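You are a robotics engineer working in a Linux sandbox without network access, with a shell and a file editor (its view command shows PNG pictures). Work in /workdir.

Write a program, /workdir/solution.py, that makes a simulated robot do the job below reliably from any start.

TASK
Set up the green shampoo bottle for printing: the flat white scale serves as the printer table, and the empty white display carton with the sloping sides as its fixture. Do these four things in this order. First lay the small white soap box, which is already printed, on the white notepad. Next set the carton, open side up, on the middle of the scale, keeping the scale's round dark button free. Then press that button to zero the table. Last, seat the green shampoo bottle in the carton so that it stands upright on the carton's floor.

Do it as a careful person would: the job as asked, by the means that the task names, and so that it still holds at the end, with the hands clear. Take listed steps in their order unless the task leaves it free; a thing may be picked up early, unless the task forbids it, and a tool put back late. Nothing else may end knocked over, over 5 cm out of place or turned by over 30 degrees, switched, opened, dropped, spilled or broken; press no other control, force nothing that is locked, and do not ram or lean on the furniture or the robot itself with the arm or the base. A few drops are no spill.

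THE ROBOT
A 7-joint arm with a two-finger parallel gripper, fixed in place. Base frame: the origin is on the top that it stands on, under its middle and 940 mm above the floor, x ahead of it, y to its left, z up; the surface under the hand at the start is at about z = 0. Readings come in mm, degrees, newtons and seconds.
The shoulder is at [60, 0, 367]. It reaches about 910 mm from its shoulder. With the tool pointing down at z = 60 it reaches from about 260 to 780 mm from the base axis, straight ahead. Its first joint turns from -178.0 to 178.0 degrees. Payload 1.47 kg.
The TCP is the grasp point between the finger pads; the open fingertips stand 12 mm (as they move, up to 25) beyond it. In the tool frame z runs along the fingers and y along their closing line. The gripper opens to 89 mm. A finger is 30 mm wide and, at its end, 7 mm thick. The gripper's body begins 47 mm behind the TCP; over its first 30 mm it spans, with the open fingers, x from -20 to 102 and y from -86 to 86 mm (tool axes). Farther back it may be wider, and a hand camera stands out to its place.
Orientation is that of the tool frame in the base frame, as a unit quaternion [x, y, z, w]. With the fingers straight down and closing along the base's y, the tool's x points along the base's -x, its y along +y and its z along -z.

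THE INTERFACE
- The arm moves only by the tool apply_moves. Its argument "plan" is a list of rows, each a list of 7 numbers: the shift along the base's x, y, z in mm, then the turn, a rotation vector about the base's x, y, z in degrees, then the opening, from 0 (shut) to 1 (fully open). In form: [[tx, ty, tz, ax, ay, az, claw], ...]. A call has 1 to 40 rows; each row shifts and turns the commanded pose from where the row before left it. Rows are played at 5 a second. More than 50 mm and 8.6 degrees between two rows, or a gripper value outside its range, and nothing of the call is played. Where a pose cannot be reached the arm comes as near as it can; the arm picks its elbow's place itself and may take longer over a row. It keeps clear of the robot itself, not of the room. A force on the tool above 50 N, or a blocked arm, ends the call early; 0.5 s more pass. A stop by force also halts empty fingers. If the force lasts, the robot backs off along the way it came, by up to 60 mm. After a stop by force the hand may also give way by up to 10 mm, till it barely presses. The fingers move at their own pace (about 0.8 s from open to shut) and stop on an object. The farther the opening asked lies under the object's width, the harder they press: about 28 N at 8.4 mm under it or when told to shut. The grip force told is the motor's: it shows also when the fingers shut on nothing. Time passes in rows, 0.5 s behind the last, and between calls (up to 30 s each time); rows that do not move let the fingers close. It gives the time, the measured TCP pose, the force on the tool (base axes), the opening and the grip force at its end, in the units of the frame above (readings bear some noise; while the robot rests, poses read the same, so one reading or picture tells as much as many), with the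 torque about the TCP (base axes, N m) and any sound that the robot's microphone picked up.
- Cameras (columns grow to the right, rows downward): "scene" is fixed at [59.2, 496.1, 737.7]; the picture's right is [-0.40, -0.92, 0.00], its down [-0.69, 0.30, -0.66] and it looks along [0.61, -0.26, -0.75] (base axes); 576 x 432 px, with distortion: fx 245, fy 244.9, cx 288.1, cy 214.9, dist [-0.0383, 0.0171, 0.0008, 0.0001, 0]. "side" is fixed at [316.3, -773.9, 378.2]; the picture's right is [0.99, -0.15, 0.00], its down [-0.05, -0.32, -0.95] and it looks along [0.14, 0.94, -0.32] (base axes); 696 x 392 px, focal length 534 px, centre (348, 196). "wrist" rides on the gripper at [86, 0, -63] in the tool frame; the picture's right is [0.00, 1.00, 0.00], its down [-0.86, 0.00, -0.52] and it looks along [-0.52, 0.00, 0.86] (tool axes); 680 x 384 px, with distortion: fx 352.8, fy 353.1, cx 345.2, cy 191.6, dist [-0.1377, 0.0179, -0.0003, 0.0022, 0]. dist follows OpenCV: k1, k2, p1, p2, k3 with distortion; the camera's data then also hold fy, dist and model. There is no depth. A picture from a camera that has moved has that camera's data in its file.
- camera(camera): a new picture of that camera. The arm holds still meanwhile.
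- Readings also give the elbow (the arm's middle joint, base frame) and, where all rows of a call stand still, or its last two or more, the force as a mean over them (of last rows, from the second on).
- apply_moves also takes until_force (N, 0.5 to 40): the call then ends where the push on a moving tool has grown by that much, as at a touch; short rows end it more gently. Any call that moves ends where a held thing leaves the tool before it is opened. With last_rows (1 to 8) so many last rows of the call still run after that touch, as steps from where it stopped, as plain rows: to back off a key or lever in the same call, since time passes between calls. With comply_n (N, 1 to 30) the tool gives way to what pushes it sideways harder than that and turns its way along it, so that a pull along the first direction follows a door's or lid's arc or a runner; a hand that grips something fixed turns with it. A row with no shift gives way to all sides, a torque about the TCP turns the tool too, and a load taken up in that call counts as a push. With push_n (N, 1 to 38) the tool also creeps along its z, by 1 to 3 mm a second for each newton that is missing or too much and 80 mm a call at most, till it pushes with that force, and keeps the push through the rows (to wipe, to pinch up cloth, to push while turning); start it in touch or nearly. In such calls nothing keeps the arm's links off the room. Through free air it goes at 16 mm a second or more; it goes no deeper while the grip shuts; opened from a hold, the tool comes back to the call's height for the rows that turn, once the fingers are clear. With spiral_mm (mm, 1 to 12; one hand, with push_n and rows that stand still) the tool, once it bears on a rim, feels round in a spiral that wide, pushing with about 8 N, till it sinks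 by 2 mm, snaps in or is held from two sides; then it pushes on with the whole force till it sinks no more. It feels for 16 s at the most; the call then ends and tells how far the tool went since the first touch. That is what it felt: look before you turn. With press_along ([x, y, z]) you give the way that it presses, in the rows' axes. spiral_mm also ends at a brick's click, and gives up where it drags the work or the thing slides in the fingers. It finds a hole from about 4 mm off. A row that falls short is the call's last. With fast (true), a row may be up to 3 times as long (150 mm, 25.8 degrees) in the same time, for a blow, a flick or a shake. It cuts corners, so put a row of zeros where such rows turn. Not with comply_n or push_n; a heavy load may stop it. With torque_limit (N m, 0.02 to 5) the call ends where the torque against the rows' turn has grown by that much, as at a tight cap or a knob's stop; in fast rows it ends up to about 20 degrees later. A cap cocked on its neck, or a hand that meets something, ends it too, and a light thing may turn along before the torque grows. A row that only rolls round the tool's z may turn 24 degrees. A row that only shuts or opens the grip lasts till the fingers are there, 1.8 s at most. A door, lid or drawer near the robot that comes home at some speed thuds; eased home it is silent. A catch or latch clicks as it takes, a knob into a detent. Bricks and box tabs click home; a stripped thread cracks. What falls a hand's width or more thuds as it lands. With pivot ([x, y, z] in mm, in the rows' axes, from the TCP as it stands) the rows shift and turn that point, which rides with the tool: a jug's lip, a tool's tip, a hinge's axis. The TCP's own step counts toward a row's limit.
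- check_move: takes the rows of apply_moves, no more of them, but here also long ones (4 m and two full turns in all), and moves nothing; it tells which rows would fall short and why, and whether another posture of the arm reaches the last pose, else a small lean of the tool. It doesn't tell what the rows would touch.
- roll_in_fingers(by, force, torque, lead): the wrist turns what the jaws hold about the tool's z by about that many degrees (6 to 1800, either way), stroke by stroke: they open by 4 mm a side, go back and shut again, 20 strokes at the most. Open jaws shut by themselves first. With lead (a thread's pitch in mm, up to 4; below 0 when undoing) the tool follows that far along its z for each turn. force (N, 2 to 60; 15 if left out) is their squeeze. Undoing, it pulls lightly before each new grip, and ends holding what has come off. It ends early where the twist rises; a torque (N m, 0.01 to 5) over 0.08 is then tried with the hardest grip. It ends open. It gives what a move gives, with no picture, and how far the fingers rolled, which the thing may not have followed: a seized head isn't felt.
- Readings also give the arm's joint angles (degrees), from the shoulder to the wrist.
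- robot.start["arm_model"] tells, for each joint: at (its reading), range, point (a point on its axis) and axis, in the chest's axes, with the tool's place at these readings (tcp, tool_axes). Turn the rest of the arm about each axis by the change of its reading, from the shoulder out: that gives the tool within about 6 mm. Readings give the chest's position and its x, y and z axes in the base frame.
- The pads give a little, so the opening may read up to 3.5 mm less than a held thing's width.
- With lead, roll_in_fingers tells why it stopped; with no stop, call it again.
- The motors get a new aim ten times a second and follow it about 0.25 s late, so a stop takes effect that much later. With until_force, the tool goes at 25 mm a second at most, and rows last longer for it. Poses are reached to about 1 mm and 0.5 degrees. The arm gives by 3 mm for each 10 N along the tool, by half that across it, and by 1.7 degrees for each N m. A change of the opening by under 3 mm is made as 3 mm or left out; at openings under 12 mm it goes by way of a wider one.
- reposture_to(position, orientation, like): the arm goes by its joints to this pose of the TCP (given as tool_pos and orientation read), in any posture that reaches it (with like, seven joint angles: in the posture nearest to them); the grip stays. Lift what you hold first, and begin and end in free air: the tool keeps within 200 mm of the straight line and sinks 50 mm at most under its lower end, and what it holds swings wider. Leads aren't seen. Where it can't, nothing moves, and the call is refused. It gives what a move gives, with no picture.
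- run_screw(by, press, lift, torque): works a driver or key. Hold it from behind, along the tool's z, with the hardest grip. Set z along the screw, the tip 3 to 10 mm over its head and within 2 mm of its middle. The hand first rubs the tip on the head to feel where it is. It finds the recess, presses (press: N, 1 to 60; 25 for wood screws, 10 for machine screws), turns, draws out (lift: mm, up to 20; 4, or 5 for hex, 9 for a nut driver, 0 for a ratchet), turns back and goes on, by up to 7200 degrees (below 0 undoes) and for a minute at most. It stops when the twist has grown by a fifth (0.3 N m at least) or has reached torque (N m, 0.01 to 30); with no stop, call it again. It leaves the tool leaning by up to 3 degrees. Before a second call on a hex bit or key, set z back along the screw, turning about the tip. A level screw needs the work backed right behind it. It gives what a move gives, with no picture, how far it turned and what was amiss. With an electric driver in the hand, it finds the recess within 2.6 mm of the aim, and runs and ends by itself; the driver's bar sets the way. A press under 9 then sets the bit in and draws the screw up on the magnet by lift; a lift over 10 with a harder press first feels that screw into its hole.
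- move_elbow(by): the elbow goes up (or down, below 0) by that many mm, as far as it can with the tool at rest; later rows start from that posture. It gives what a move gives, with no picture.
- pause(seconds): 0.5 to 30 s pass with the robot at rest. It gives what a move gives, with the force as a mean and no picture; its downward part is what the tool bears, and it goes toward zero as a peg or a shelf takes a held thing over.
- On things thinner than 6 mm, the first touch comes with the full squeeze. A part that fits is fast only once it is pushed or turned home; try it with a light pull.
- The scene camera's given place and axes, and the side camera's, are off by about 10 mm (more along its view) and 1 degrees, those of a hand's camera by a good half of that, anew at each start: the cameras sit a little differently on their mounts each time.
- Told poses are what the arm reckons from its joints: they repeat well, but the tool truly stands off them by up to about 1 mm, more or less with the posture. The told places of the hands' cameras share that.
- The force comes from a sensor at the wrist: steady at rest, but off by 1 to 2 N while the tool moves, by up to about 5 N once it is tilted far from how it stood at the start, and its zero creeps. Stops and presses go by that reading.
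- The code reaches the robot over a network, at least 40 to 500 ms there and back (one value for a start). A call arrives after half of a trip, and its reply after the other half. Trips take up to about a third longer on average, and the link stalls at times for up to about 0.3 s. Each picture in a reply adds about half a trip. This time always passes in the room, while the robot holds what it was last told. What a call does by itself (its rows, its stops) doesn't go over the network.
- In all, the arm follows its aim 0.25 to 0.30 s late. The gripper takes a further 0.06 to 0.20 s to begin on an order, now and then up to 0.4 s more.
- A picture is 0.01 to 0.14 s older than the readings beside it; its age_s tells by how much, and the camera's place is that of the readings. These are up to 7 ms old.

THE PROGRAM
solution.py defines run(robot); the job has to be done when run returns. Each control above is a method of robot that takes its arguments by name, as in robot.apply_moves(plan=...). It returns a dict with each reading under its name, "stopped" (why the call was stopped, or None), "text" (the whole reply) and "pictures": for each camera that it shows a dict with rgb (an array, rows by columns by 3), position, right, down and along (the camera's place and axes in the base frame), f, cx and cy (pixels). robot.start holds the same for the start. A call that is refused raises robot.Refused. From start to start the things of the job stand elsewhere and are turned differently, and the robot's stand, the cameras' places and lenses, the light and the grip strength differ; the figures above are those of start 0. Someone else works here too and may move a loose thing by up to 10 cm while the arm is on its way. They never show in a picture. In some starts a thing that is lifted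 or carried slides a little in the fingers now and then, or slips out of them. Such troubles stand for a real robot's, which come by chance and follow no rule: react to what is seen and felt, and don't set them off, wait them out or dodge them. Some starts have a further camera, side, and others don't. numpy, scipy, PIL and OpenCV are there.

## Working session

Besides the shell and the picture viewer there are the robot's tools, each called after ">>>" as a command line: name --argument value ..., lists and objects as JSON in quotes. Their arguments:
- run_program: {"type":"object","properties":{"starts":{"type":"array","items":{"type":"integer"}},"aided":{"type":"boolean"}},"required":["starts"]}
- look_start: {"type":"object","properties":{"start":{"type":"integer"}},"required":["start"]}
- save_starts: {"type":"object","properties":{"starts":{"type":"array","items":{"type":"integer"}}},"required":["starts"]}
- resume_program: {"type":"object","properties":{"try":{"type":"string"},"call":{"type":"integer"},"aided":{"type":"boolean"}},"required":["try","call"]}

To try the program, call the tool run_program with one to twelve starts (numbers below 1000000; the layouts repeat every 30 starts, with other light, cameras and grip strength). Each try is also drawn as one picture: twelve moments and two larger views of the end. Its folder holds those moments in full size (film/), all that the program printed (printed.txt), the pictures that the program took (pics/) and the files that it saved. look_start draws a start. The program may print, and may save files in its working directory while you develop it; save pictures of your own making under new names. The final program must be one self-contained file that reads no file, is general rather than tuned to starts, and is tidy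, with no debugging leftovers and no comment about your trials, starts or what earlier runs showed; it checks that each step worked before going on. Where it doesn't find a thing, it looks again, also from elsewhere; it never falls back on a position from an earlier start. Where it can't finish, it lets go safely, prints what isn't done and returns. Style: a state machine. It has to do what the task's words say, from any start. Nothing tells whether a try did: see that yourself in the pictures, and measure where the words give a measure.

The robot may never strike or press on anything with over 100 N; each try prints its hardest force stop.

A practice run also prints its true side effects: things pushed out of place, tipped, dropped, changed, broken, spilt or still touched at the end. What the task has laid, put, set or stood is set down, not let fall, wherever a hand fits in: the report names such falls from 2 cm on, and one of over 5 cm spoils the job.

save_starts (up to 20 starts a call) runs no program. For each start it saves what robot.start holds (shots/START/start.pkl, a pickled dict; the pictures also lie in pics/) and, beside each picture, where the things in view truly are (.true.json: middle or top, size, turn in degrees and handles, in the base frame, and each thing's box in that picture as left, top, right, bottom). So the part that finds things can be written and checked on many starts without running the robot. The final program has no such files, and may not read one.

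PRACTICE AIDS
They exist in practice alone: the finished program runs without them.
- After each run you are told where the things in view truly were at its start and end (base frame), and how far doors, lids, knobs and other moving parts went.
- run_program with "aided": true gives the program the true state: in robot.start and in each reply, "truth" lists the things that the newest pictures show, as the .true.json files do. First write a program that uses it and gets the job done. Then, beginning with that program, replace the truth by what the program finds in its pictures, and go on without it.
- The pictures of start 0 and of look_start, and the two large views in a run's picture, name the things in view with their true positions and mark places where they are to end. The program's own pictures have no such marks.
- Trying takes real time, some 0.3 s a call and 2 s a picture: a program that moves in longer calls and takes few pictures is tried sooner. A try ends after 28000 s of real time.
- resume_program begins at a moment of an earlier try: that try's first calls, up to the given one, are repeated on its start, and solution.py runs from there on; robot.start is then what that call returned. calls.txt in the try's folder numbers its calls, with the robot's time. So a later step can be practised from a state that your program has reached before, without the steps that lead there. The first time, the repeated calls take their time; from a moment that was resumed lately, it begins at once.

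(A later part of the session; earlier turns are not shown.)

```bash
cd /workdir && cat parts/1_head.py parts/2_shapes.py parts/3_arm.py
```

```text
"""Set up the shampoo bottle for printing.

Soap box onto the notepad, carton onto the scale, zero the scale, bottle into the carton.
Things are found by fitting their shapes to pictures of the wrist camera, and every move is
simulated against a model of what was seen before it is made. Units: mm, degrees, newtons.
"""
from collections import Counter
from dataclasses import dataclass
from enum import Enum, auto
from functools import cache
from itertools import product

import cv2
import numpy as np
from scipy.ndimage import maximum_filter1d
from scipy.optimize import least_squares, linprog
from scipy.spatial.transform import Rotation


class Setback(Exception):
    """A step did not go as meant; the state machine decides what follows."""


# ---------------------------------------------------------------- geometry

def frame(position=(0, 0, 0), yaw=0.0, pitch=0.0, roll=0.0):
    pose = np.eye(4)
    pose[:3, :3] = Rotation.from_euler("ZYX", [yaw, pitch, roll], degrees=True).as_matrix()
    pose[:3, 3] = position
    return pose


def hand(position, heading, tilt=0.0):
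    """Tool pose with the camera side toward `heading`, the fingers leaning that way by `tilt`."""
    return frame(position, heading, -tilt, 180.0)


def shifted(pose, by):
    moved = pose.copy()
    moved[..., :3, 3] += by
    return moved


def transform(pose, points):
    """Points (n, 3) in the frame of one pose, or of each of many."""
    return np.asarray(points, float) @ np.swapaxes(pose[..., :3, :3], -1, -2) + pose[..., None, :3, 3]


def local(pose, points):
    return (np.asarray(points, float) - pose[:3, 3]) @ pose[:3, :3]


def bearing(vector):
    return np.degrees(np.arctan2(vector[..., 1], vector[..., 0]))


def wrap(angle):
    return (angle + 180.0) % 360.0 - 180.0


def unit(vector):
    return vector / np.maximum(np.linalg.norm(vector, axis=-1, keepdims=True), 1e-9)


def angle_between(a, b):
    return np.degrees(np.arccos(np.clip(unit(a) @ unit(b), -1.0, 1.0)))


def step_between(a, b):
    """Shift and rotation vector, in base axes, from pose a to pose b."""
    turn = Rotation.from_matrix(b[:3, :3] @ a[:3, :3].T).as_rotvec(degrees=True)
    return b[:3, 3] - a[:3, 3], turn


def apart(a, b):
    """Distance and angle between two poses."""
    return tuple(float(np.linalg.norm(part)) for part in step_between(a, b))


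def resample(poses, mm, degrees):
    """The way through `poses` in even steps no longer than mm and degrees, without its start."""
    spans = [max(d / mm, a / degrees, 1e-6) for d, a in map(apart, poses[:-1], poses[1:])]
    marks = np.r_[0.0, np.cumsum(spans)]
    way = []
    for mark in np.linspace(0.0, marks[-1], int(np.ceil(marks[-1])) + 1)[1:]:
        i = min(np.searchsorted(marks, mark) - 1, len(spans) - 1)
        share = (mark - marks[i]) / spans[i]
        shift, turn = step_between(poses[i], poses[i + 1])
        pose = shifted(poses[i], share * shift)
        pose[:3, :3] = Rotation.from_rotvec(share * turn, degrees=True).as_matrix() @ pose[:3, :3]
        way.append(pose)
    return np.array(way)


@dataclass
class Box:
    """A solid: an oriented box, grown by `radius` on every side."""
    pose: np.ndarray
    half: np.ndarray
    radius: float = 0.0

    @classmethod
    def between(cls, low, high, radius=0.0):
        low, high = np.array(low, float), np.array(high, float)
        return cls(frame((low + high) / 2), (high - low) / 2 - radius, radius)

    def placed(self, pose, margin=0.0):
        return Box(pose @ self.pose, self.half, self.radius + margin)

    def distance(self, points):
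        beyond = np.abs(local(self.pose, points)) - self.half
        outside = np.linalg.norm(np.maximum(beyond, 0.0), axis=-1)
        return outside + np.minimum(beyond.max(axis=-1), 0.0) - self.radius


def hidden_by(solids, eye, points, slack=5.0):
    """Which points lie more than `slack` behind one of the solids, as seen from `eye`."""
    inverse = np.linalg.inv([solid.pose for solid in solids])
    half = np.array([solid.half + 0.8 * solid.radius for solid in solids])[:, None]
    start = transform(inverse, [eye])
    ray = unit(transform(inverse, points) - start)
    ray[np.abs(ray) < 1e-6] = 1e-6
    one, other = (-half - start) / ray, (half - start) / ray
    enter, leave = np.minimum(one, other).max(axis=-1), np.maximum(one, other).min(axis=-1)
    return ((enter < leave) & (leave > 0) & (enter < np.linalg.norm(points - eye, axis=-1) - slack)).any(axis=0)


# ---------------------------------------------------------------- the things

@dataclass
class Cue:
    """Points on a thing that should show as edges (x, y, z and a direction) or in a tint (x, y, z)."""
    kind: str
    weight: float
    points: np.ndarray


@dataclass
class Grasp:
    """A way to hold a thing: the tool's pose in the thing's frame."""
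    pose: np.ndarray
    width: float
    opening: float
    cost: float

    @property
    def release(self):
        """The opening that lets go of it."""
        return min(self.width + 24.0, self.opening)


def trace(corners, step=9.0, closed=True):
    """Edge points along the line through the corners."""
    corners = np.array(corners, float)
    points = []
    for a, b in zip(corners, np.roll(corners, -1, axis=0) if closed else corners[1:]):
        count = max(round(np.linalg.norm(b - a) / step), 1)
        points += [(*(a + (i + 0.5) / count * (b - a)), *unit(b - a)) for i in range(count)]
    return np.array(points)


def rectangle(centre, width, depth, radius=0.0, step=9.0):
    corners = []
    for quarter, (i, j) in enumerate(((1, 1), (-1, 1), (-1, -1), (1, -1))):
        for angle in np.radians(90 * quarter + np.linspace(0, 90, 4 if radius else 1)):
            corners.append((i * (width / 2 - radius) + radius * np.cos(angle),
                            j * (depth / 2 - radius) + radius * np.sin(angle), 0.0))
    return trace(np.add(corners, centre), step)


def circle(centre, radius, count=12):
    angles = np.linspace(0, 2 * np.pi, count, endpoint=False)
    outward = np.c_[np.cos(angles), np.sin(angles), np.zeros(count)]
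    return np.c_[centre + radius * outward, np.cross((0, 0, 1), outward)]


def lattice(xs, ys, zs):
    return np.array([(x, y, z) for x in xs for y in ys for z in zs], float)


def block(size):
    return Box.between((-size[0] / 2, -size[1] / 2, 0), (size[0] / 2, size[1] / 2, size[2]))


def pinch(spot, heading, tilt, width, opening, cost=0.0):
    """A grasp whose finger pads lie over `spot` and reach down as far as it."""
    lean = np.radians(tilt)
    above = tip_length(width) * np.cos(lean) + FINGER_HALF_WIDTH * abs(np.sin(lean))
    pose = hand(np.add(spot, (0, 0, above)), heading, tilt)
    pads = (tip_length(width) - 15.0) * pose[:3, 2] * (1, 1, 0)
    return Grasp(shifted(pose, -pads), width, opening, cost + 0.2 * abs(tilt))


class Shape:
    """A kind of thing, in its own frame: the origin under its middle, z up."""
    name = ""
    size = (0.0, 0.0, 0.0)
    solids = ()
    marks = ()                  # its cues
    floor = 0.0                 # the height at which it bears other things
    balance = (0.0, 0.0)        # where its weight acts
    rests_on = ()               # the things that it may be found on
    support = None              # the thing that the job puts it on
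    flat = False                # whether the fingers may work right above it
    wariness = 4.0              # extra room that the arm leaves round it
    yaws = range(0, 360, 5)     # the turns that a search tries
    convincing = 0.4            # the least match that counts as having found it
    touch = 4.0                 # the force that tells that it has been set down

    def __str__(self):
        return self.name

    def cues(self, eye):
        """What the thing shows to a camera at `eye`, before anything is hidden."""
        return self.marks

    def grasps(self):
        """The ways to hold it."""
        raise NotImplementedError

    def seats(self):
        """Good poses for it in its support's frame, each with a cost."""
        raise NotImplementedError

    def misfit(self, seat):
        """How badly it sits at a pose in its support's frame; up to 1 is well."""
        raise NotImplementedError

    def hidden(self, eye, points):
        """Which of its own points the thing hides from `eye`."""
        return hidden_by(self.solids, eye, points)

    def corners(self):
        x, y, z = self.size
        return lattice((-x / 2, x / 2), (-y / 2, y / 2), (0, z))

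    def middle(self, pose):
        return transform(pose, [(0, 0, self.size[2] / 2)])[0]


class Scale(Shape):
    name, size, floor, flat = "scale", (170.0, 220.0, 18.0), 18.0, True
    solids = (block(size),)
    yaws = range(0, 360, 3)
    convincing = 0.45
    pan = (0.0, 18.0, 18.0)
    button, button_radius = (55.0, -86.0, 21.0), 8.8
    display, display_size = (0.0, -86.0, 18.0), (61.5, 23.5)
    marks = (Cue("edge", 0.6, rectangle((0, 0, 16), 170, 220, 22, step=12)),
             Cue("edge", 0.25, rectangle(display, *display_size, step=7)),
             Cue("edge", 0.15, circle(np.subtract(button, (0, 0, 1.5)), button_radius)))


class Notepad(Shape):
    name, size, floor, flat = "notepad", (105.0, 148.0, 6.0), 6.0, True
    solids = (block(size),)
    yaws = range(0, 360, 4)
    convincing = 0.45
    marks = (Cue("edge", 0.65, rectangle((0, 0, 5), 105, 148)),
             Cue("red", 0.35, lattice(np.linspace(-46, 46, 12), [70], [6])))


SCALE, NOTEPAD = Scale(), Notepad()


class Soap(Shape):
    name, size = "soap box", (92.0, 62.0, 34.0)
    solids = (block(size),)
    rests_on, support = (SCALE, NOTEPAD), NOTEPAD
    yaws = range(0, 360, 6)
    touch = 10.0
    balls = np.c_[lattice((-38, -13, 13, 38), (-23, 0, 23), (8, 26)), np.full(24, 8.0)]
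    marks = (Cue("edge", 0.5, rectangle((0, 0, 32.5), 90, 59.5, step=6)),
             Cue("edge", 0.2, rectangle((0, 0, 1), 90, 59.5)),
             Cue("edge", 0.1, trace([(-42, -18, 34), (42, -18, 34)], closed=False)),
             Cue("blue", 0.2, np.r_[lattice(np.linspace(-40, 40, 9), (-20, -26), [34]),
                                    lattice(np.linspace(-28, 28, 9), [-2], [34])]))

    def grasps(self):
        return [pinch((0, 0, 7), heading, tilt, 62.0, FULL_OPENING)
                for heading in (0, 180) for tilt in (0, -15, 15, -30, 30, -45, 45)]

    def margin(self, seat):
        """How far inside the notepad's edges it lies."""
        return (np.array(NOTEPAD.size[:2]) / 2 - np.abs(transform(seat, self.corners())[:, :2])).min()

    def seats(self):
        seats = [frame((x, y, NOTEPAD.floor), yaw) for yaw in range(0, 360, 15)
                 for x, y in ((0, 0), (0, 16), (0, -16), (10, 0), (-10, 0))]
        return [(seat, np.hypot(*seat[:2, 3]) + 2 * max(20 - self.margin(seat), 0))
                for seat in seats if self.margin(seat) > 4]

    def misfit(self, seat):
        return 1.0 - self.margin(seat) / 6.0


class Carton(Shape):
    name, size, floor, balance = "carton", (122.0, 182.0, 95.0), 3.0, (0.0, 22.0)
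    rests_on, support = (SCALE, NOTEPAD), SCALE
    yaws = range(0, 360, 4)
    outline = block(size)
    rim = ((-89.5, -60.0, 56.0, 89.5), (16.5, 22.0, 93.5, 94.5))     # a side wall's height along y

    def __init__(self):
        self.solids = [Box.between((-61, -91, 0), (61, 91, self.floor)),
                       Box.between((-61, 88, 0), (61, 91, 96)), Box.between((-61, -91, 0), (61, -88, 18))]
        for x in (-59.5, 59.5):
            slope = frame((x, -60, 22), roll=31.8)
            self.solids += [Box.between((x - 1.5, -91, 0), (x + 1.5, 91, 20)),
                            Box.between((x - 1.5, 56, 0), (x + 1.5, 91, 94)),
                            Box.between((-1.5, 0, -24), (1.5, 136, 0)).placed(slope),
                            Box.between((-1.5, 72, -62), (1.5, 136, 0)).placed(slope)]
        spots = [(x, y) for x in (-55, 55) for y in np.linspace(-85, 85, 8)]
        spots += [(x, y) for x in (-33, -11, 11, 33) for y in (-85, 85)]
        self.balls = np.array([(x, y, z, 7) for x, y in spots
                               for z in np.linspace(7, np.interp(y, *self.rim) - 6, 3)])
        side = np.transpose(self.rim)
        rim = [(59.5, y, z) for y, z in side] + [(-59.5, y, z) for y, z in side[::-1]]
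        self.marks = (Cue("edge", 0.65, trace(rim)), Cue("edge", 0.35, rectangle((0, 0, 2), 119, 179, step=12)))

    def hidden(self, eye, points):
        return hidden_by(self.solids, eye, points, 12.0)

    def grasps(self):
        walls = [((x, 89.5, 62), (0, 180), abs(x) / 10) for x in (0, -25, 25)]
        walls += [((x, y, z), (-90, 90), cost) for x in (-59.5, 59.5) for y, z, cost in ((62, 60, 1), (25, 44, 2))]
        return [pinch(spot, heading, tilt, 3.0, 40.0, cost) for spot, headings, cost in walls
                for heading in headings for tilt in (0, -15, 15, -30, 30, -45, 45)]

    def seats(self):
        return [(frame(SCALE.pan, yaw + off), 3.0 * abs(off)) for yaw in (90, -90) for off in (0, 10, -10)]

    def misfit(self, seat):
        beside = self.outline.distance(local(seat, SCALE.button) * (1, 1, 0)) - SCALE.button_radius
        return max(np.linalg.norm(seat[:3, 3] - SCALE.pan) / 9.0, 1.0 + (15.0 - beside) / 10.0)


SOAP, CARTON = Soap(), Carton()


def flanks(eye, radius, heights):
    """Edge points of an upright cylinder's two sides as they are seen from `eye`."""
    spread = np.degrees(np.arccos(radius / max(np.hypot(eye[0], eye[1]), radius)))
    angles = np.radians(bearing(eye) + np.array([spread, -spread]))
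    return np.array([(radius * np.cos(a), radius * np.sin(a), z, 0, 0, 1) for a in angles for z in heights])


class Bottle(Shape):
    name, size, wariness = "shampoo bottle", (58.0, 45.0, 182.0), 8.0
    solids = (Box.between((-29, -29, -20), (29, 29, 146), 26.0), Box.between((-12, -12, 120), (12, 12, 184), 9.0))
    rests_on, support = (SCALE, NOTEPAD, CARTON), CARTON
    yaws = (0,)
    touch = 6.0
    balls = np.r_[np.c_[circle((0, 0, 9), 20, 8)[:, :3], np.full(8, 9.0)],
                  [(0, 0, z, 29) for z in (30, 52, 74, 96, 118)]]
    top = circle((0, 0, 181.5), 11.8, 16)
    marks = (Cue("olive", 0.3, np.concatenate([circle((0, 0, z), 8.5, 6)[:, :3] for z in (156, 168, 179)])),
             Cue("green", 0.2, np.concatenate([circle((0, 0, z), 18, 4)[:, :3] for z in range(20, 130, 15)])))

    def cues(self, eye):
        return (Cue("edge", 0.5, np.r_[self.top, flanks(eye, 12, range(154, 182, 6))]), *self.marks)

    def hidden(self, eye, points):
        return np.zeros(len(points), bool)

    def grasps(self):
        return [pinch((0, 0, 151), heading, tilt, 24.0, 58.0, 10.0 * (tilt < 0))
                for heading in np.arange(0, 360, 7.5) for tilt in (0, 15, 30, 45, 60, 70, -15, -30, -45)]

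    def seats(self):
        return [(frame((0, 0, CARTON.floor), yaw), 0.0) for yaw in range(0, 360, 15)]

    def misfit(self, seat):
        return np.abs(seat[:2, 3] / (22.0, 35.0)).max()


class Sprayer(Shape):
    """The tall spray bottle. It is looked for only so that the arm keeps away from it."""
    name, size, wariness = "spray bottle", (111.0, 58.0, 270.0), 14.0
    solids = (Box.between((-56, -30, -20), (56, 30, 200), 24.0), Box.between((-72, -20, 180), (72, 20, 274), 12.0))
    yaws = range(0, 360, 10)
    convincing = 0.55
    marks = (Cue("edge", 0.25, rectangle((0, 0, 3), 104, 56, 24)),
             Cue("dark", 0.15, rectangle((0, 0, 0), 130, 80, 36, step=20)[:, :3]),
             Cue("white", 0.25, np.r_[lattice((-40, 0, 40), (-14, 14), (24, 64, 104)),
                                      lattice((-45, -25, -5, 15), (-5, 5), [258])]),
             Cue("deep green", 0.35, np.r_[lattice((-8, 8), (-8, 8), (198, 208)), lattice([-64], (-3, 3), [254])]))

    def hidden(self, eye, points):
        return (points[:, 2] < 10) & hidden_by(self.solids[:1], eye, points, 15.0)


BOTTLE, SPRAYER = Bottle(), Sprayer()

# ---------------------------------------------------------------- the arm and the room

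FULL_OPENING = 89.0
FINGER_HALF_WIDTH = 15.0
PANEL_HEIGHT = 383.0
CLUTTER_HEIGHT = 34.0       # low things are not looked for, but passed over
COUNTER = Box.between((-2000, -2000, -100), (2000, 2000, 0))
CLUTTER = Box.between((-2000, -2000, -100), (2000, 2000, CLUTTER_HEIGHT))
MAST = Box.between((-135, 140, 0), (-75, 200, 1100), 30.0)
STAND = [Box.between((-142, -130, 60), (142, 220, 102)),
         Box.between((-125, -125, -125), (125, 125, 125), 125.0),
         Box.between((-5, -65, 0), (125, 65, 430), 65.0), MAST]


def tip_length(opening):
    """How far the fingertips stand beyond the TCP; they swing on links."""
    return np.sqrt(55.0 ** 2 - (opening / 2 - 8.6) ** 2) - 29.7


def mirrored(balls):
    return np.array(balls + [(x, -y, z, r) for x, y, z, r in balls if y], float)


def finger_balls(opening):
    """Balls (x, y, z, radius) in the tool frame that cover the fingers."""
    tip, inner = tip_length(opening), opening / 2
    return mirrored([(x, inner + 3.5, tip - back, 4) for x in (-11, 0, 11) for back in (4, 14, 24)]
                    + [(x, inner + 8, tip - back, 8) for x in (-7, 7) for back in (24, 38)]
                    + [(x, inner + 13, tip - 52, 12) for x in (-5, 5)])


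def body_balls(opening):
    """Balls that cover the rest of the hand, with its camera."""
    return mirrored([(-14, 40, -57, 14), (14, 40, -57, 14), (0, opening / 2 + 28, tip_length(opening) - 65, 15),
                     (0, 44 + opening / 3, -48 - opening / 4, 14), (0, 28, -72, 27), (0, 20, -105, 36),
                     (0, 15, -140, 40), (0, 0, -72, 27), (0, 0, -175, 48), (0, 0, -240, 50),
                     (-44, 0, -100, 30), (88, 0, -78, 25), (55, 0, -108, 14)])


def hand_balls(opening):
    return np.r_[finger_balls(opening), body_balls(opening)]


def placed_balls(poses, balls):
    centres = transform(poses, balls[:, :3])
    return np.concatenate([centres, np.broadcast_to(balls[:, 3:], centres.shape[:-1] + (1,))], axis=-1)


def gaps_to(balls, solids):
    """For each solid, the least gap between it and each set of balls (..., n, 4)."""
    return np.array([(solid.distance(balls[..., :3]) - balls[..., 3]).min(axis=-1) for solid in solids])


def clearance(balls, solids):
    return gaps_to(balls, solids).min(axis=0)


class Arm:
    """Kinematics from the robot's own arm model, for many postures at a time."""

    def __init__(self, start):
        model, chest = start["arm_model"], np.array(start["chest position"])
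        self.home, self.limits = np.array(model["at"]), np.array(model["range"])
        self.points, self.axes = np.array(model["point"]) + chest, unit(np.array(model["axis"]))
        self.tool = frame(np.array(model["tcp"]) + chest)
        self.tool[:3, :3] = Rotation.from_matrix(np.array(model["tool_axes"]).T).as_matrix()
        self.base = self.points[0] * (1, 1, 0)

    def forward(self, joints):
        """Tool poses, and a point on and the direction of each joint's axis."""
        chain, points, axes = np.tile(np.eye(4), (len(joints), 1, 1)), [], []
        for point, axis, angle in zip(self.points, self.axes, (joints - self.home).T):
            turn = chain[:, :3, :3]
            points.append(turn @ point + chain[:, :3, 3])
            axes.append(turn @ axis)
            turn = turn @ Rotation.from_rotvec(angle[:, None] * axis, degrees=True).as_matrix()
            chain[:, :3, :3], chain[:, :3, 3] = turn, points[-1] - turn @ point
        return chain @ self.tool, np.stack(points, axis=1), np.stack(axes, axis=1)

    def _approach(self, joints, goals, free, rounds):
        """Least joint motion toward the goals, which is how the controller moves."""
        for _ in range(rounds):
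            poses, points, axes = self.forward(joints)
            turn = Rotation.from_matrix(goals[:, :3, :3] @ poses[:, :3, :3].transpose(0, 2, 1))
            error = np.c_[(goals[:, :3, 3] - poses[:, :3, 3]) / 300, turn.as_rotvec()]
            effect = np.concatenate([np.cross(axes, poses[:, None, :3, 3] - points) / 300, axes], axis=2)
            effect = effect * np.array(free)[:, None]
            square = effect.transpose(0, 2, 1) @ effect + 2e-4 * np.eye(6)
            change = (effect @ np.linalg.solve(square, error[..., None]))[..., 0]
            joints = joints + np.degrees(change / np.maximum(1, np.abs(change).max(axis=1) / 0.35)[:, None])
        return joints, np.abs(error).max(axis=1) < 0.006

    def posture(self, poses):
        """Elbow-up postures for the poses, and how many degrees each has to spare (< 0: no good)."""
        joints = np.tile([0.0, 10, 0, 100, 0, 60, 0], (len(poses), 1))
        joints[:, 0] = bearing(poses[:, :3, 3] - 247 * poses[:, :3, 2] - self.base)
        joints[:, 6] = wrap(joints[:, 0] - bearing(poses[:, :3, 1]) - 90)
        joints, reached = self._approach(joints, poses, (1, 1, 0, 1, 1, 1, 1), 25)
        joints[:, 6] = wrap(joints[:, 6])
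        return joints, np.where(reached, self.spare(joints), -99.0)

    def track(self, joints, poses):
        """The postures that the controller passes through along the poses, and their spare."""
        joints, way, spare = np.array([joints], float), [], []
        for pose in poses:
            joints, reached = self._approach(joints, pose[None], (1,) * 7, 3)
            way.append(joints[0])
            spare.append(self.spare(joints)[0] if reached[0] else -99.0)
        return np.array(way), np.array(spare)

    def spare(self, joints):
        """Degrees left to the joints' ends, to a stretched elbow and to a straight wrist."""
        low, high = self.limits[:, 0] + 2.0, self.limits[:, 1] - 2.0
        low[3], low[5] = 30.0, 8.0
        return np.minimum(joints - low, high - joints).min(axis=-1)

    def link_balls(self, joints):
        """Balls that cover the forearm and the wrist."""
        _, points, axes = self.forward(joints)
        elbow, wrist, side = points[:, 3], points[:, 4], axes[:, 5]
        balls = [(elbow, 85), (0.65 * elbow + 0.35 * wrist, 70), (0.3 * elbow + 0.7 * wrist, 70),
                 (wrist, 55), (wrist + 60 * side, 50), (wrist - 60 * side, 50)]
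        return np.stack([np.c_[centre, np.full(len(joints), r)] for centre, r in balls], axis=1)


class Room:
    """What has been seen so far: the pose of each thing and of the counter's back panel."""

    def __init__(self):
        self.poses = {}
        self.panel = None

    def __getitem__(self, shape):
        return self.poses[shape]

    def __contains__(self, shape):
        return shape in self.poses

    def screens(self, shape):
        """The solids that may stand between the camera and the thing."""
        return STAND + [solid.placed(pose) for other, pose in self.poses.items() if other is not shape
                        for solid in other.solids]

    def ground(self):
        return [COUNTER] + [shape.solids[0].placed(pose) for shape, pose in self.poses.items() if shape.flat]

    def obstacles(self, but=None):
        solids = [solid.placed(pose, shape.wariness) for shape, pose in self.poses.items()
                  if shape is not but and not shape.flat for solid in shape.solids]
        if self.panel is not None:
            solids.append(Box.between((0, -2000, -100), (500, 2000, PANEL_HEIGHT + 10)).placed(self.panel, 3.0))
        return solids

    def misfit(self, shape):
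        return shape.misfit(np.linalg.inv(self[shape.support]) @ self[shape])

    def settled(self, shape, pose):
        """The pose in which the thing would rest there: the one with its weight lowest."""
        upright = frame((*pose[:2, 3], 0.0), bearing(pose[:3, 0]))
        spread = np.linspace(-0.48, 0.48, 16)
        sole = lattice(spread * shape.size[0], spread * shape.size[1], [0])
        heights = np.zeros(len(sole))
        for other in shape.rests_on:
            if other in self:
                spots = local(self[other], transform(upright, sole))
                over = (np.abs(spots[:, :2]) < np.array(other.size[:2]) / 2).all(axis=1)
                heights[over] = np.maximum(heights[over], self[other][2, 3] + other.floor)
        plane = linprog((*shape.balance, 1), A_ub=-(sole + (0, 0, 1)), b_ub=-heights, bounds=(None, None)).x
        pitch, roll = np.degrees(np.arctan(plane[:2]))
        return upright @ frame((0, 0, plane[2]), 0.0, -pitch, roll)


class Mover:
    """Drives the arm along poses and keeps count of where it was told to be."""

    def __init__(self, robot):
        self.robot, self.reading = robot, robot.start
        self.aim = self.pose
        self.grip = self.opening

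    @property
    def pose(self):
        pose = frame(self.reading["tool_pos"])
        pose[:3, :3] = Rotation.from_quat(self.reading["orientation"]).as_matrix()
        return pose

    @property
    def joints(self):
        return np.array(self.reading["joint angles"], float)

    @property
    def opening(self):
        return float(np.clip(self.reading["opening"], 0.0, FULL_OPENING))

    def _rows(self, poses):
        claw = float(self.grip / FULL_OPENING)
        return [[*map(float, np.concatenate(step_between(a, b))), claw]
                for a, b in zip([self.aim, *poses[:-1]], poses)]

    def allows(self, poses):
        """Whether the controller would go through the poses without falling short."""
        way = resample([self.aim, *poses], 30.0, 8.0)
        way = way[np.unique(np.linspace(0, len(way) - 1, 40).round().astype(int))]
        return "fall short" not in self.robot.check_move(plan=self._rows(way))["text"]

    def follow(self, poses, mm=40.0, degrees=7.0, **options):
        """Go through the poses at mm and degrees a row. Returns why it stopped early, or None."""
        way = [*resample([self.aim, *poses], mm, degrees), poses[-1]]
        for first in range(0, len(way), 40):
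            part = way[first:first + 40]
            self.reading = self.robot.apply_moves(plan=self._rows(part), **options)
            distance, angle = apart(self.pose, part[-1])
            if self.reading["stopped"] or distance > 8.0 or angle > 4.0:
                self.aim = self.pose
                return self.reading["stopped"] or "the arm fell short"
            self.aim = part[-1]
        return None

    def go(self, poses, **options):
        stopped = self.follow(poses, **options)
        if stopped:
            raise Setback(stopped)

        self.grip = opening
        self.reading = self.robot.apply_moves(plan=self._rows([self.aim, self.aim]))
        if self.reading["stopped"]:
            self.aim = self.pose

    def take_posture(self, joints):
        """Bring the arm to the posture nearest to `joints` that keeps the tool where it is."""
        try:
            self.reading = self.robot.reposture_to(
                position=self.aim[:3, 3].tolist(), like=joints.tolist(),
                orientation=Rotation.from_matrix(self.aim[:3, :3]).as_quat().tolist())
        except self.robot.Refused:
            self.raise_elbow()
        if self.reading["stopped"]:
            self.aim = self.pose

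    def raise_elbow(self):
        try:
            self.reading = self.robot.move_elbow(by=200)
        except self.robot.Refused:
            pass

    def picture(self):
        return self.robot.camera(camera="wrist")["pictures"]["wrist"]
```

```bash
cd /workdir && cat parts/4_vision.py
```

```text
# ---------------------------------------------------------------- seeing

def camera_pose(picture):
    pose = frame(picture["position"])
    axes = np.transpose([picture[axis] for axis in ("right", "down", "along")])
    pose[:3, :3] = Rotation.from_matrix(axes).as_matrix()
    return pose


def ramp(value, low, high):
    return np.clip((value - low) / (high - low), 0.0, 1.0)


def blurred(image, sigma):
    return cv2.GaussianBlur(image, (0, 0), sigma)


def gradients(image):
    return cv2.Sobel(image, -1, 1, 0), cv2.Sobel(image, -1, 0, 1)


class View:
    """One picture of the wrist camera, freed of its lens's distortion."""

    def __init__(self, picture, mount, tool, opening):
        self.told = camera_pose(picture)
        self.pose = self.told @ mount
        height, width = picture["rgb"].shape[:2]
        lens = np.array([(picture["f"], 0, picture["cx"]),
                         (0, picture.get("fy", picture["f"]), picture["cy"]), (0, 0, 1)])
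        self.lens = lens + np.outer((0.1 * width, 0.1 * height, 0), (0, 0, 1))
        maps = cv2.initUndistortRectifyMap(lens, np.array(picture.get("dist", np.zeros(5)), float), None, self.lens,
                                           (int(1.2 * width), int(1.2 * height)), cv2.CV_32FC1)
        self.rgb = cv2.remap(np.uint8(picture["rgb"]), *maps, cv2.INTER_LINEAR, borderMode=cv2.BORDER_REPLICATE)
        clear = cv2.remap(np.ones((height, width), np.uint8), *maps, cv2.INTER_NEAREST)
        for side in (-1, 1):
            finger = np.concatenate([lattice((-17, 17), side * (opening / 2 + np.array([-2, thickness])),
                                             [tip_length(opening) - back]) for back, thickness in ((-1, 9), (55, 14))])
            cv2.fillConvexPoly(clear, cv2.convexHull(self.project(transform(tool, finger)).astype(np.int32)), 0)
        self.clear = cv2.erode(clear, np.ones((7, 7), np.uint8), borderValue=0)
        self.images = {}

    @property
    def eye(self):
        return self.pose[:3, 3]

    def project(self, points):
        matrix = self.lens @ np.linalg.inv(self.pose)[:3]
        return cv2.perspectiveTransform(points.reshape(1, -1, 3), matrix).reshape(*points.shape[:-1], 2)

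    @staticmethod
    def sample(image, pixels):
        """The image at pixels (rows, columns, 2); zero outside of it."""
        return np.float32(cv2.remap(image, np.float32(np.clip(pixels, -9, 9999)), None, cv2.INTER_LINEAR))

    def shows(self, points):
        return (self.sample(self.clear, self.project(points)[None])[0] > 0) & (local(self.pose, points)[:, 2] > 30)

    def _edges(self, sigma):
        """Twice the angle of the edge through each pixel, as a vector of length 1 on a clear edge."""
        red, green, blue = cv2.split(blurred(np.float32(self.rgb), max(0.6 * sigma, 0.9)))
        xx = yy = xy = 0.0
        for channel in (red + green + blue, red - blue, 2 * green - red - blue):
            gx, gy = gradients(channel)
            grain = np.median((gx * gx + gy * gy)[::3, ::3][self.clear[::3, ::3] > 0]) + 0.1
            xx, yy, xy = xx + gx * gx / grain, yy + gy * gy / grain, xy + gx * gy / grain
        window = np.ones((2 * round(sigma) + 3,) * 2, np.uint8)
        strongest = cv2.dilate(xx + yy, window) + 12.0
        return 1.3 * blurred(np.dstack([yy - xx, -2 * xy]) * (self.clear / strongest)[..., None], 0.7 * sigma)

    def _tint(self, kind):
        """How plainly each pixel has the tint, from 0 to 1."""
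        red, green, blue = cv2.split(np.log(blurred(np.float32(self.rgb), 1.2) + 8.0))
        clear, grey = self.clear > 0, (red + green + blue) / 3
        greenness, warmth = green - (red + blue) / 2, red - blue
        greenness -= np.median(greenness[clear][::7])
        dark, light = map(float, np.percentile(grey[clear][::7], (10, 90)))
        warmth -= np.median(warmth[clear & (grey >= light)])
        tints = {"green": lambda: ramp(greenness, 0.04, 0.16),
                 "deep green": lambda: ramp(greenness, 0.15, 0.3) * ramp(warmth, -0.45, -0.25),
                 "olive": lambda: ramp(greenness, 0.06, 0.18) * ramp(warmth, -0.3, -0.12),
                 "red": lambda: ramp(warmth / 2 - greenness, 0.08, 0.35),
                 "blue": lambda: ramp(-warmth, 0.06, 0.18) * ramp(grey, dark + 0.3, dark + 0.6),
                 "dark": lambda: ramp(-grey, -dark - 1.0, -dark - 0.6),
                 "white": lambda: ramp(grey, dark + 0.4, dark + 0.8) * ramp(-np.abs(greenness), -0.12, -0.06)}
        return tints[kind]() * self.clear

    def image(self, kind, sigma):
        """The picture's evidence of one kind, in 255ths so that many can be kept."""
        if (kind, sigma) not in self.images:
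            if kind == "edge":
                self.images[kind, sigma] = np.int16(255 * self._edges(sigma))
            elif sigma:
                self.images[kind, sigma] = blurred(self.image(kind, 0), 0.5 * sigma)
            else:
                self.images[kind, sigma] = np.uint8(255 * self._tint(kind))
        return self.images[kind, sigma]

    def response(self, kind, points, directions, blur, distance):
        """How well the picture agrees with each cue point; `blur` is the leeway in mm at `distance`."""
        sigma = 1.4 ** round(np.log(max(blur * self.lens[0, 0] / distance, 1.0)) / np.log(1.4))
        pixels = self.project(points)
        found = self.sample(self.image(kind, sigma), pixels) / 255
        if kind != "edge":
            return found
        along = self.project(points + np.asarray(directions, points.dtype)) - pixels
        x, y = along[..., 0], along[..., 1]
        return (found[..., 0] * (x * x - y * y) + found[..., 1] * 2 * x * y) / (x * x + y * y + 1e-9)


class Match:
    """Rates poses of a shape near `pose` by the cues that the views should show of it."""

    def __init__(self, shape, pose, views, screens):
        self.parts, self.seen = [], 0.0         # seen: for each cue, how many full views of it there are
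        for view in views:
            eye = local(pose, view.eye)
            cues = shape.cues(eye)
            own = np.concatenate([cue.points[:, :3] for cue in cues])
            points = transform(pose, own)
            visible = view.shows(points)
            if visible.any():
                visible &= ~shape.hidden(eye, own) & ~hidden_by(screens, view.eye, points)
            masks = np.split(visible, np.cumsum([len(cue.points) for cue in cues])[:-1])
            self.seen = self.seen + np.array([mask.mean() for mask in masks])
            self.parts += [(view, number, cue, cue.points[mask], np.linalg.norm(eye))
                           for number, (cue, mask) in enumerate(zip(cues, masks)) if mask.any()]
        weights = [cue.weight for cue in cues]
        self.cover = float(np.minimum(self.seen, 1.0) @ weights)
        self.full = max(float(np.minimum(self.seen / 0.3, 1.0) @ weights), 0.75)

    def __call__(self, poses, blur):
        total = np.zeros(len(poses))
        for view, number, cue, points, distance in self.parts:
            directions = points[:, 3:] @ poses[:, :3, :3].transpose(0, 2, 1) if cue.kind == "edge" else None
            found = view.response(cue.kind, transform(poses, points[:, :3]), directions, blur, distance)
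            total += cue.weight * found.sum(axis=1) / len(cue.points) / max(self.seen[number], 0.3)
        return total / self.full


FLAT, LEVEL, LOOSE = (0, 1, 5), (0, 1, 2, 5), (0, 1, 2, 3, 4, 5)     # the ways in which a fit may move a thing


def fit(shape, pose, views, screens, freedom=FLAT, blurs=(4.0, 2.0)):
    """The best matching pose near `pose`, and its match."""
    freedom = [axis for axis in freedom if axis < 5 or len(shape.yaws) > 1]
    moves = np.array([move for move in product((0, -1, 1), repeat=len(freedom)) if np.count_nonzero(move) <= 2])
    steps = np.zeros((len(moves), 6))
    steps[:, freedom] = moves
    middle, lever = frame((0, 0, shape.size[2] / 2)), np.linalg.norm(shape.size) / 2.5
    for blur in blurs:
        match = Match(shape, pose, views, screens)
        for length in (0.6 * blur, 0.25 * blur):
            nudges = np.tile(np.eye(4), (len(steps), 1, 1))
            nudges[:, :3, :3] = Rotation.from_rotvec(length * steps[:, 3:] / lever).as_matrix()
            nudges = middle @ shifted(nudges, length * steps[:, :3]) @ np.linalg.inv(middle)
            for _ in range(10):
                best = np.argmax(match(pose @ nudges, blur))
                if best == 0:
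                    break
                pose = pose @ nudges[best]
    return pose, float(Match(shape, pose, views, screens)(pose[None], 1.8)[0])


def search(shape, views, centre, reach, count=4, cell=4.0):
    """The likeliest upright poses of the shape at the height of `centre`, within `reach` (x, y) of it."""
    rim = int(np.hypot(*shape.size[:2]) / 2 / cell) + 2
    xs, ys = (cell * np.arange(-(span // cell) - rim, span // cell + rim + 1) for span in reach)
    plane = centre + np.stack(np.broadcast_arrays(xs[None, :], ys[:, None], 0.0), axis=-1)
    rows, columns = len(ys) - 2 * rim, len(xs) - 2 * rim

    @cache
    def evidence(kind, height):
        points = np.float32(plane + (0, 0, height))
        directions = [(1, 0, 0), (0.7, 0.7, 0)] if kind == "edge" else [None]
        total, number = np.zeros((len(directions), *plane.shape[:2])), 0.6
        for view in views:
            above = view.eye[2] - centre[2] - height
            if above > 40:
                total += [view.response(kind, points, way, cell, 1.15 * above) for way in directions]
                number = number + view.sample(view.clear, view.project(points))
        return (total / number).astype(np.float32)

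    cues = shape.cues(np.array([0.0, 0.0, 1000.0]))
    best, best_yaw = np.full((rows, columns), -np.inf, np.float32), np.zeros((rows, columns))
    for yaw in shape.yaws:
        total, turn = np.zeros_like(best), frame(yaw=yaw)
        for cue in cues:
            for point in cue.points:
                x, y, z = turn[:3, :3] @ point[:3]
                weights = [1.0]
                if cue.kind == "edge":
                    angle = np.radians(2 * (bearing(point[3:]) + yaw))
                    weights = np.hypot(*point[3:5]) * np.array([np.cos(angle), np.sin(angle)])
                i, j = rim + round(y / cell), rim + round(x / cell)
                for weight, layer in zip(weights, evidence(cue.kind, 8 * (z // 8) + 3)):
                    cv2.scaleAdd(layer[i:i + rows, j:j + columns], weight * cue.weight / len(cue.points), total, total)
        best_yaw[total > best] = yaw
        best = np.maximum(best, total)
    peaks = np.argwhere(best == cv2.dilate(best, np.ones((7, 7), np.uint8)))
    peaks = peaks[np.argsort(-best[tuple(peaks.T)])[:count]]
    return [frame(plane[rim + i, rim + j], best_yaw[i, j]) for i, j in peaks]


def find_panel(views, base, spots):
    """The counter's back panel behind the spots, from its foot line and its top edge.

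    Returns a pose with x into the panel, or None."""
    along = np.linspace(-700, 700, 36)

    def best(headings, distances, blur):
        poses = np.array([frame(base, heading) @ frame((distance, 0, 0))
                          for heading, distance in product(headings, distances)])
        lines = []
        for depth, height in ((0, 0), (0, PANEL_HEIGHT), (20, PANEL_HEIGHT)):
            points = np.float32(transform(poses, lattice([depth], along, [height])))
            found = [view.response("edge", points, poses[:, None, :3, 1], blur, view.eye[2] - height + 100)
                     for view in views]
            lines.append(np.maximum(np.sum(found, axis=(0, 2)), 0.0))
        behind = transform(np.linalg.inv(poses), spots)[..., 0].max(axis=1) < -10
        rating = np.sqrt(lines[0] * (lines[1] + lines[2]) / 2) * behind
        return poses[np.argmax(rating)], rating.max()

    pose, _ = best(np.arange(-120, 121, 1.5), np.arange(300, 950, 8), 7.0)
    heading, distance = bearing(pose[:3, 0]), np.linalg.norm(pose[:3, 3] - base)
    pose, rating = best(heading + np.arange(-2, 2.1, 0.25), distance + np.arange(-14, 15, 2), 2.5)
    return pose if rating > 10.0 else None


def calibrate(views, scale, mount):
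    """The camera's true seat against its told one, from how the scale shows in each view.

    Returns that correction and the scale's pose, or None if too few views agree."""
    corners = lattice((-85, 85), (-110, 110), [18])

    def unpack(x):
        seat = frame(x[:3])
        seat[:3, :3] = Rotation.from_rotvec(x[3:6], degrees=True).as_matrix()
        return seat, frame((x[6], x[7], 0.0), x[8])

    x = np.r_[mount[:3, 3], Rotation.from_matrix(mount[:3, :3]).as_rotvec(degrees=True), scale[:2, 3], bearing(scale[:3, 0])]
    for reach in (24.0, 8.0, 0.0):
        sightings = []
        for view in views:
            if Match(SCALE, scale, [view], STAND).cover > 0.65:
                guess = search(SCALE, [view], scale[:3, 3], (reach, reach), count=1, cell=3.0)[0] if reach else scale
                pose, match = fit(SCALE, guess, [view], STAND, LEVEL, blurs=(3.0, 1.5, 0.8))
                if match > SCALE.convincing and apart(pose, scale)[1] < 8.0:
                    sightings.append((view, view.project(transform(pose, corners))))
        if len(sightings) < 2:
            return None

        def misfit(x):
            seat, pose = unpack(x)
            for view in views:
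                view.pose = view.told @ seat
            gaps = [view.project(transform(pose, corners)) - pixels for view, pixels in sightings]
            return np.r_[np.ravel(gaps), x[:3] / 10.0, x[3:6] / 1.2]

        x = least_squares(misfit, x, loss="soft_l1", f_scale=0.7).x
        mount, scale = unpack(x)
    return mount, scale


def reads_zero(view, scale):
    """Whether the scale's display shows "0 g" in the view."""
    xs, ys = np.meshgrid(np.arange(-28, 28.1, 0.5), np.arange(-9, 9.6, 0.5))
    points = transform(scale, np.dstack([xs, ys, 0 * xs]) + SCALE.display)
    ink = -view.sample(view.rgb, view.project(points)).mean(axis=2)
    zero = 4 * np.abs(np.hypot((xs + 9.7) / 3.9, (ys - 2.0) / 6.3) - 1)
    bowl = 4 * np.abs(np.hypot((xs - 8.3) / 3.8, (ys - 0.5) / 4.8) - 1)
    stem = np.hypot(xs - 12.3, np.maximum(np.abs(ys + 0.5) - 5.5, 0))
    tail = np.hypot(np.maximum(np.abs(xs - 8.5) - 2.5, 0), ys + 8)
    drawn = np.float32(np.exp(-(np.min([zero, bowl, stem, tail], axis=0) / 1.6) ** 2))
    ink, drawn = (image - blurred(image, 8) for image in (ink, drawn))
    return cv2.matchTemplate(ink, drawn[2:-2, 3:-3], cv2.TM_CCOEFF_NORMED).max() > 0.6


class Eyes:
    """Keeps the room up to date from the wrist camera's pictures."""

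    AHEAD, ALL_ROUND = np.array([500.0, 0.0, 0.0]), (680.0, 880.0)      # a search of the whole counter
    NEARBY = (140.0, 140.0)
    ENOUGH_COVER = 0.45

    def __init__(self, mover, room, base):
        self.mover, self.room, self.base = mover, room, base
        self.mount = np.eye(4)

    def view(self):
        return View(self.mover.picture(), self.mount, self.mover.pose, self.mover.opening)

    def align(self, views, guess):
        """Find out how the camera sits, and with it where the scale is. Returns whether that worked."""
        result = calibrate(views, guess, self.mount)
        if result:
            self.mount, self.room.poses[SCALE] = result
        for view in views:
            view.pose = view.told @ self.mount
        return result is not None

    def on_counter(self, pose):
        behind = self.room.panel is not None and local(self.room.panel, pose[:3, 3])[0] > 0
        return not behind and 150 < np.linalg.norm(pose[:3, 3] - self.base) < 1150

    def fitted(self, shape, views, guess):
        """The best resting pose near the guess and its match, which is 0 if too little of it is in view."""
        screens = self.room.screens(shape)
        pose, _ = fit(shape, self.room.settled(shape, guess), views, screens)
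        pose, match = fit(shape, self.room.settled(shape, pose), views, screens, blurs=(2.0, 1.2))
        return pose, match * (Match(shape, pose, views, screens).cover >= self.ENOUGH_COVER)

    def candidates(self, shape, views, centre=AHEAD, reach=ALL_ROUND):
        """Convincing poses of the thing within `reach` of `centre`, with their matches, the best first."""
        guesses = [guess for guess in search(shape, views, centre, reach, count=12) if self.on_counter(guess)]
        found = [self.fitted(shape, views, guess) for guess in guesses[:3 if reach == self.NEARBY else 6]]
        return sorted((pair for pair in found if pair[1] >= shape.convincing), key=lambda pair: -pair[1])

    def find(self, shape, views):
        """Fix the thing's pose where it was or nearby. Returns whether it was found."""
        was = self.room[shape]
        pose, match = self.fitted(shape, views, was)
        for other, its_match in self.candidates(shape, views, was[:3, 3], self.NEARBY)[:1]:
            if its_match > match + (0.25 if match >= shape.convincing else 0.08):
                pose, match = other, its_match
        found = match >= 0.8 * shape.convincing
        if found:
            self.room.poses[shape] = pose
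        return found

    def missing(self, shape, views):
        """Whether the views take in the thing's place and do not show it there."""
        pose = self.room[shape]
        views = [view for view in views if angle_between(view.eye - pose[:3, 3], pose[:3, 2]) < 58]
        if not views:
            return False
        match = Match(shape, pose, views, self.room.screens(shape))
        return match.cover >= 0.6 and match(pose[None], 4.0)[0] < 0.5 * shape.convincing

    def unmoved(self, shape, view):
        """Whether the thing is still about where it was, as far as the view can tell."""
        was = self.room[shape]
        if not self.find(shape, [view]):
            return not self.missing(shape, [view])
        distance, angle = apart(was, self.room[shape])
        return distance < 10.0 and angle < 8.0

    def shows_zero(self, view):
        return reads_zero(view, self.fitted(SCALE, [view], self.room[SCALE])[0])

    def glance(self, views, but):
        """Follow the other things in the views that have been moved."""
        for shape in list(self.room.poses):
            if shape is not but and self.missing(shape, views):
                self.find(shape, views)

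    def take_stock(self, views):
        """Look over the whole counter for whatever is not yet known."""
        if SCALE not in self.room:
            guesses = search(SCALE, views, self.AHEAD, self.ALL_ROUND, cell=6.0)
            if not any(self.align(views, guess) for guess in guesses):
                return
        for shape in (SPRAYER, BOTTLE, CARTON, NOTEPAD, SOAP):
            if shape not in self.room:
                found = self.candidates(shape, views)
                if shape is SOAP:
                    found += self.candidates(shape, views, transform(self.room[SCALE], [SCALE.pan])[0], self.NEARBY)
                if found:
                    self.room.poses[shape] = max(found, key=lambda pair: pair[1])[0]
        if self.room.panel is None:
            spots = [self.room[shape][:3, 3] for shape in (SCALE, CARTON, BOTTLE) if shape in self.room]
            self.room.panel = find_panel(views, self.base, spots)
```

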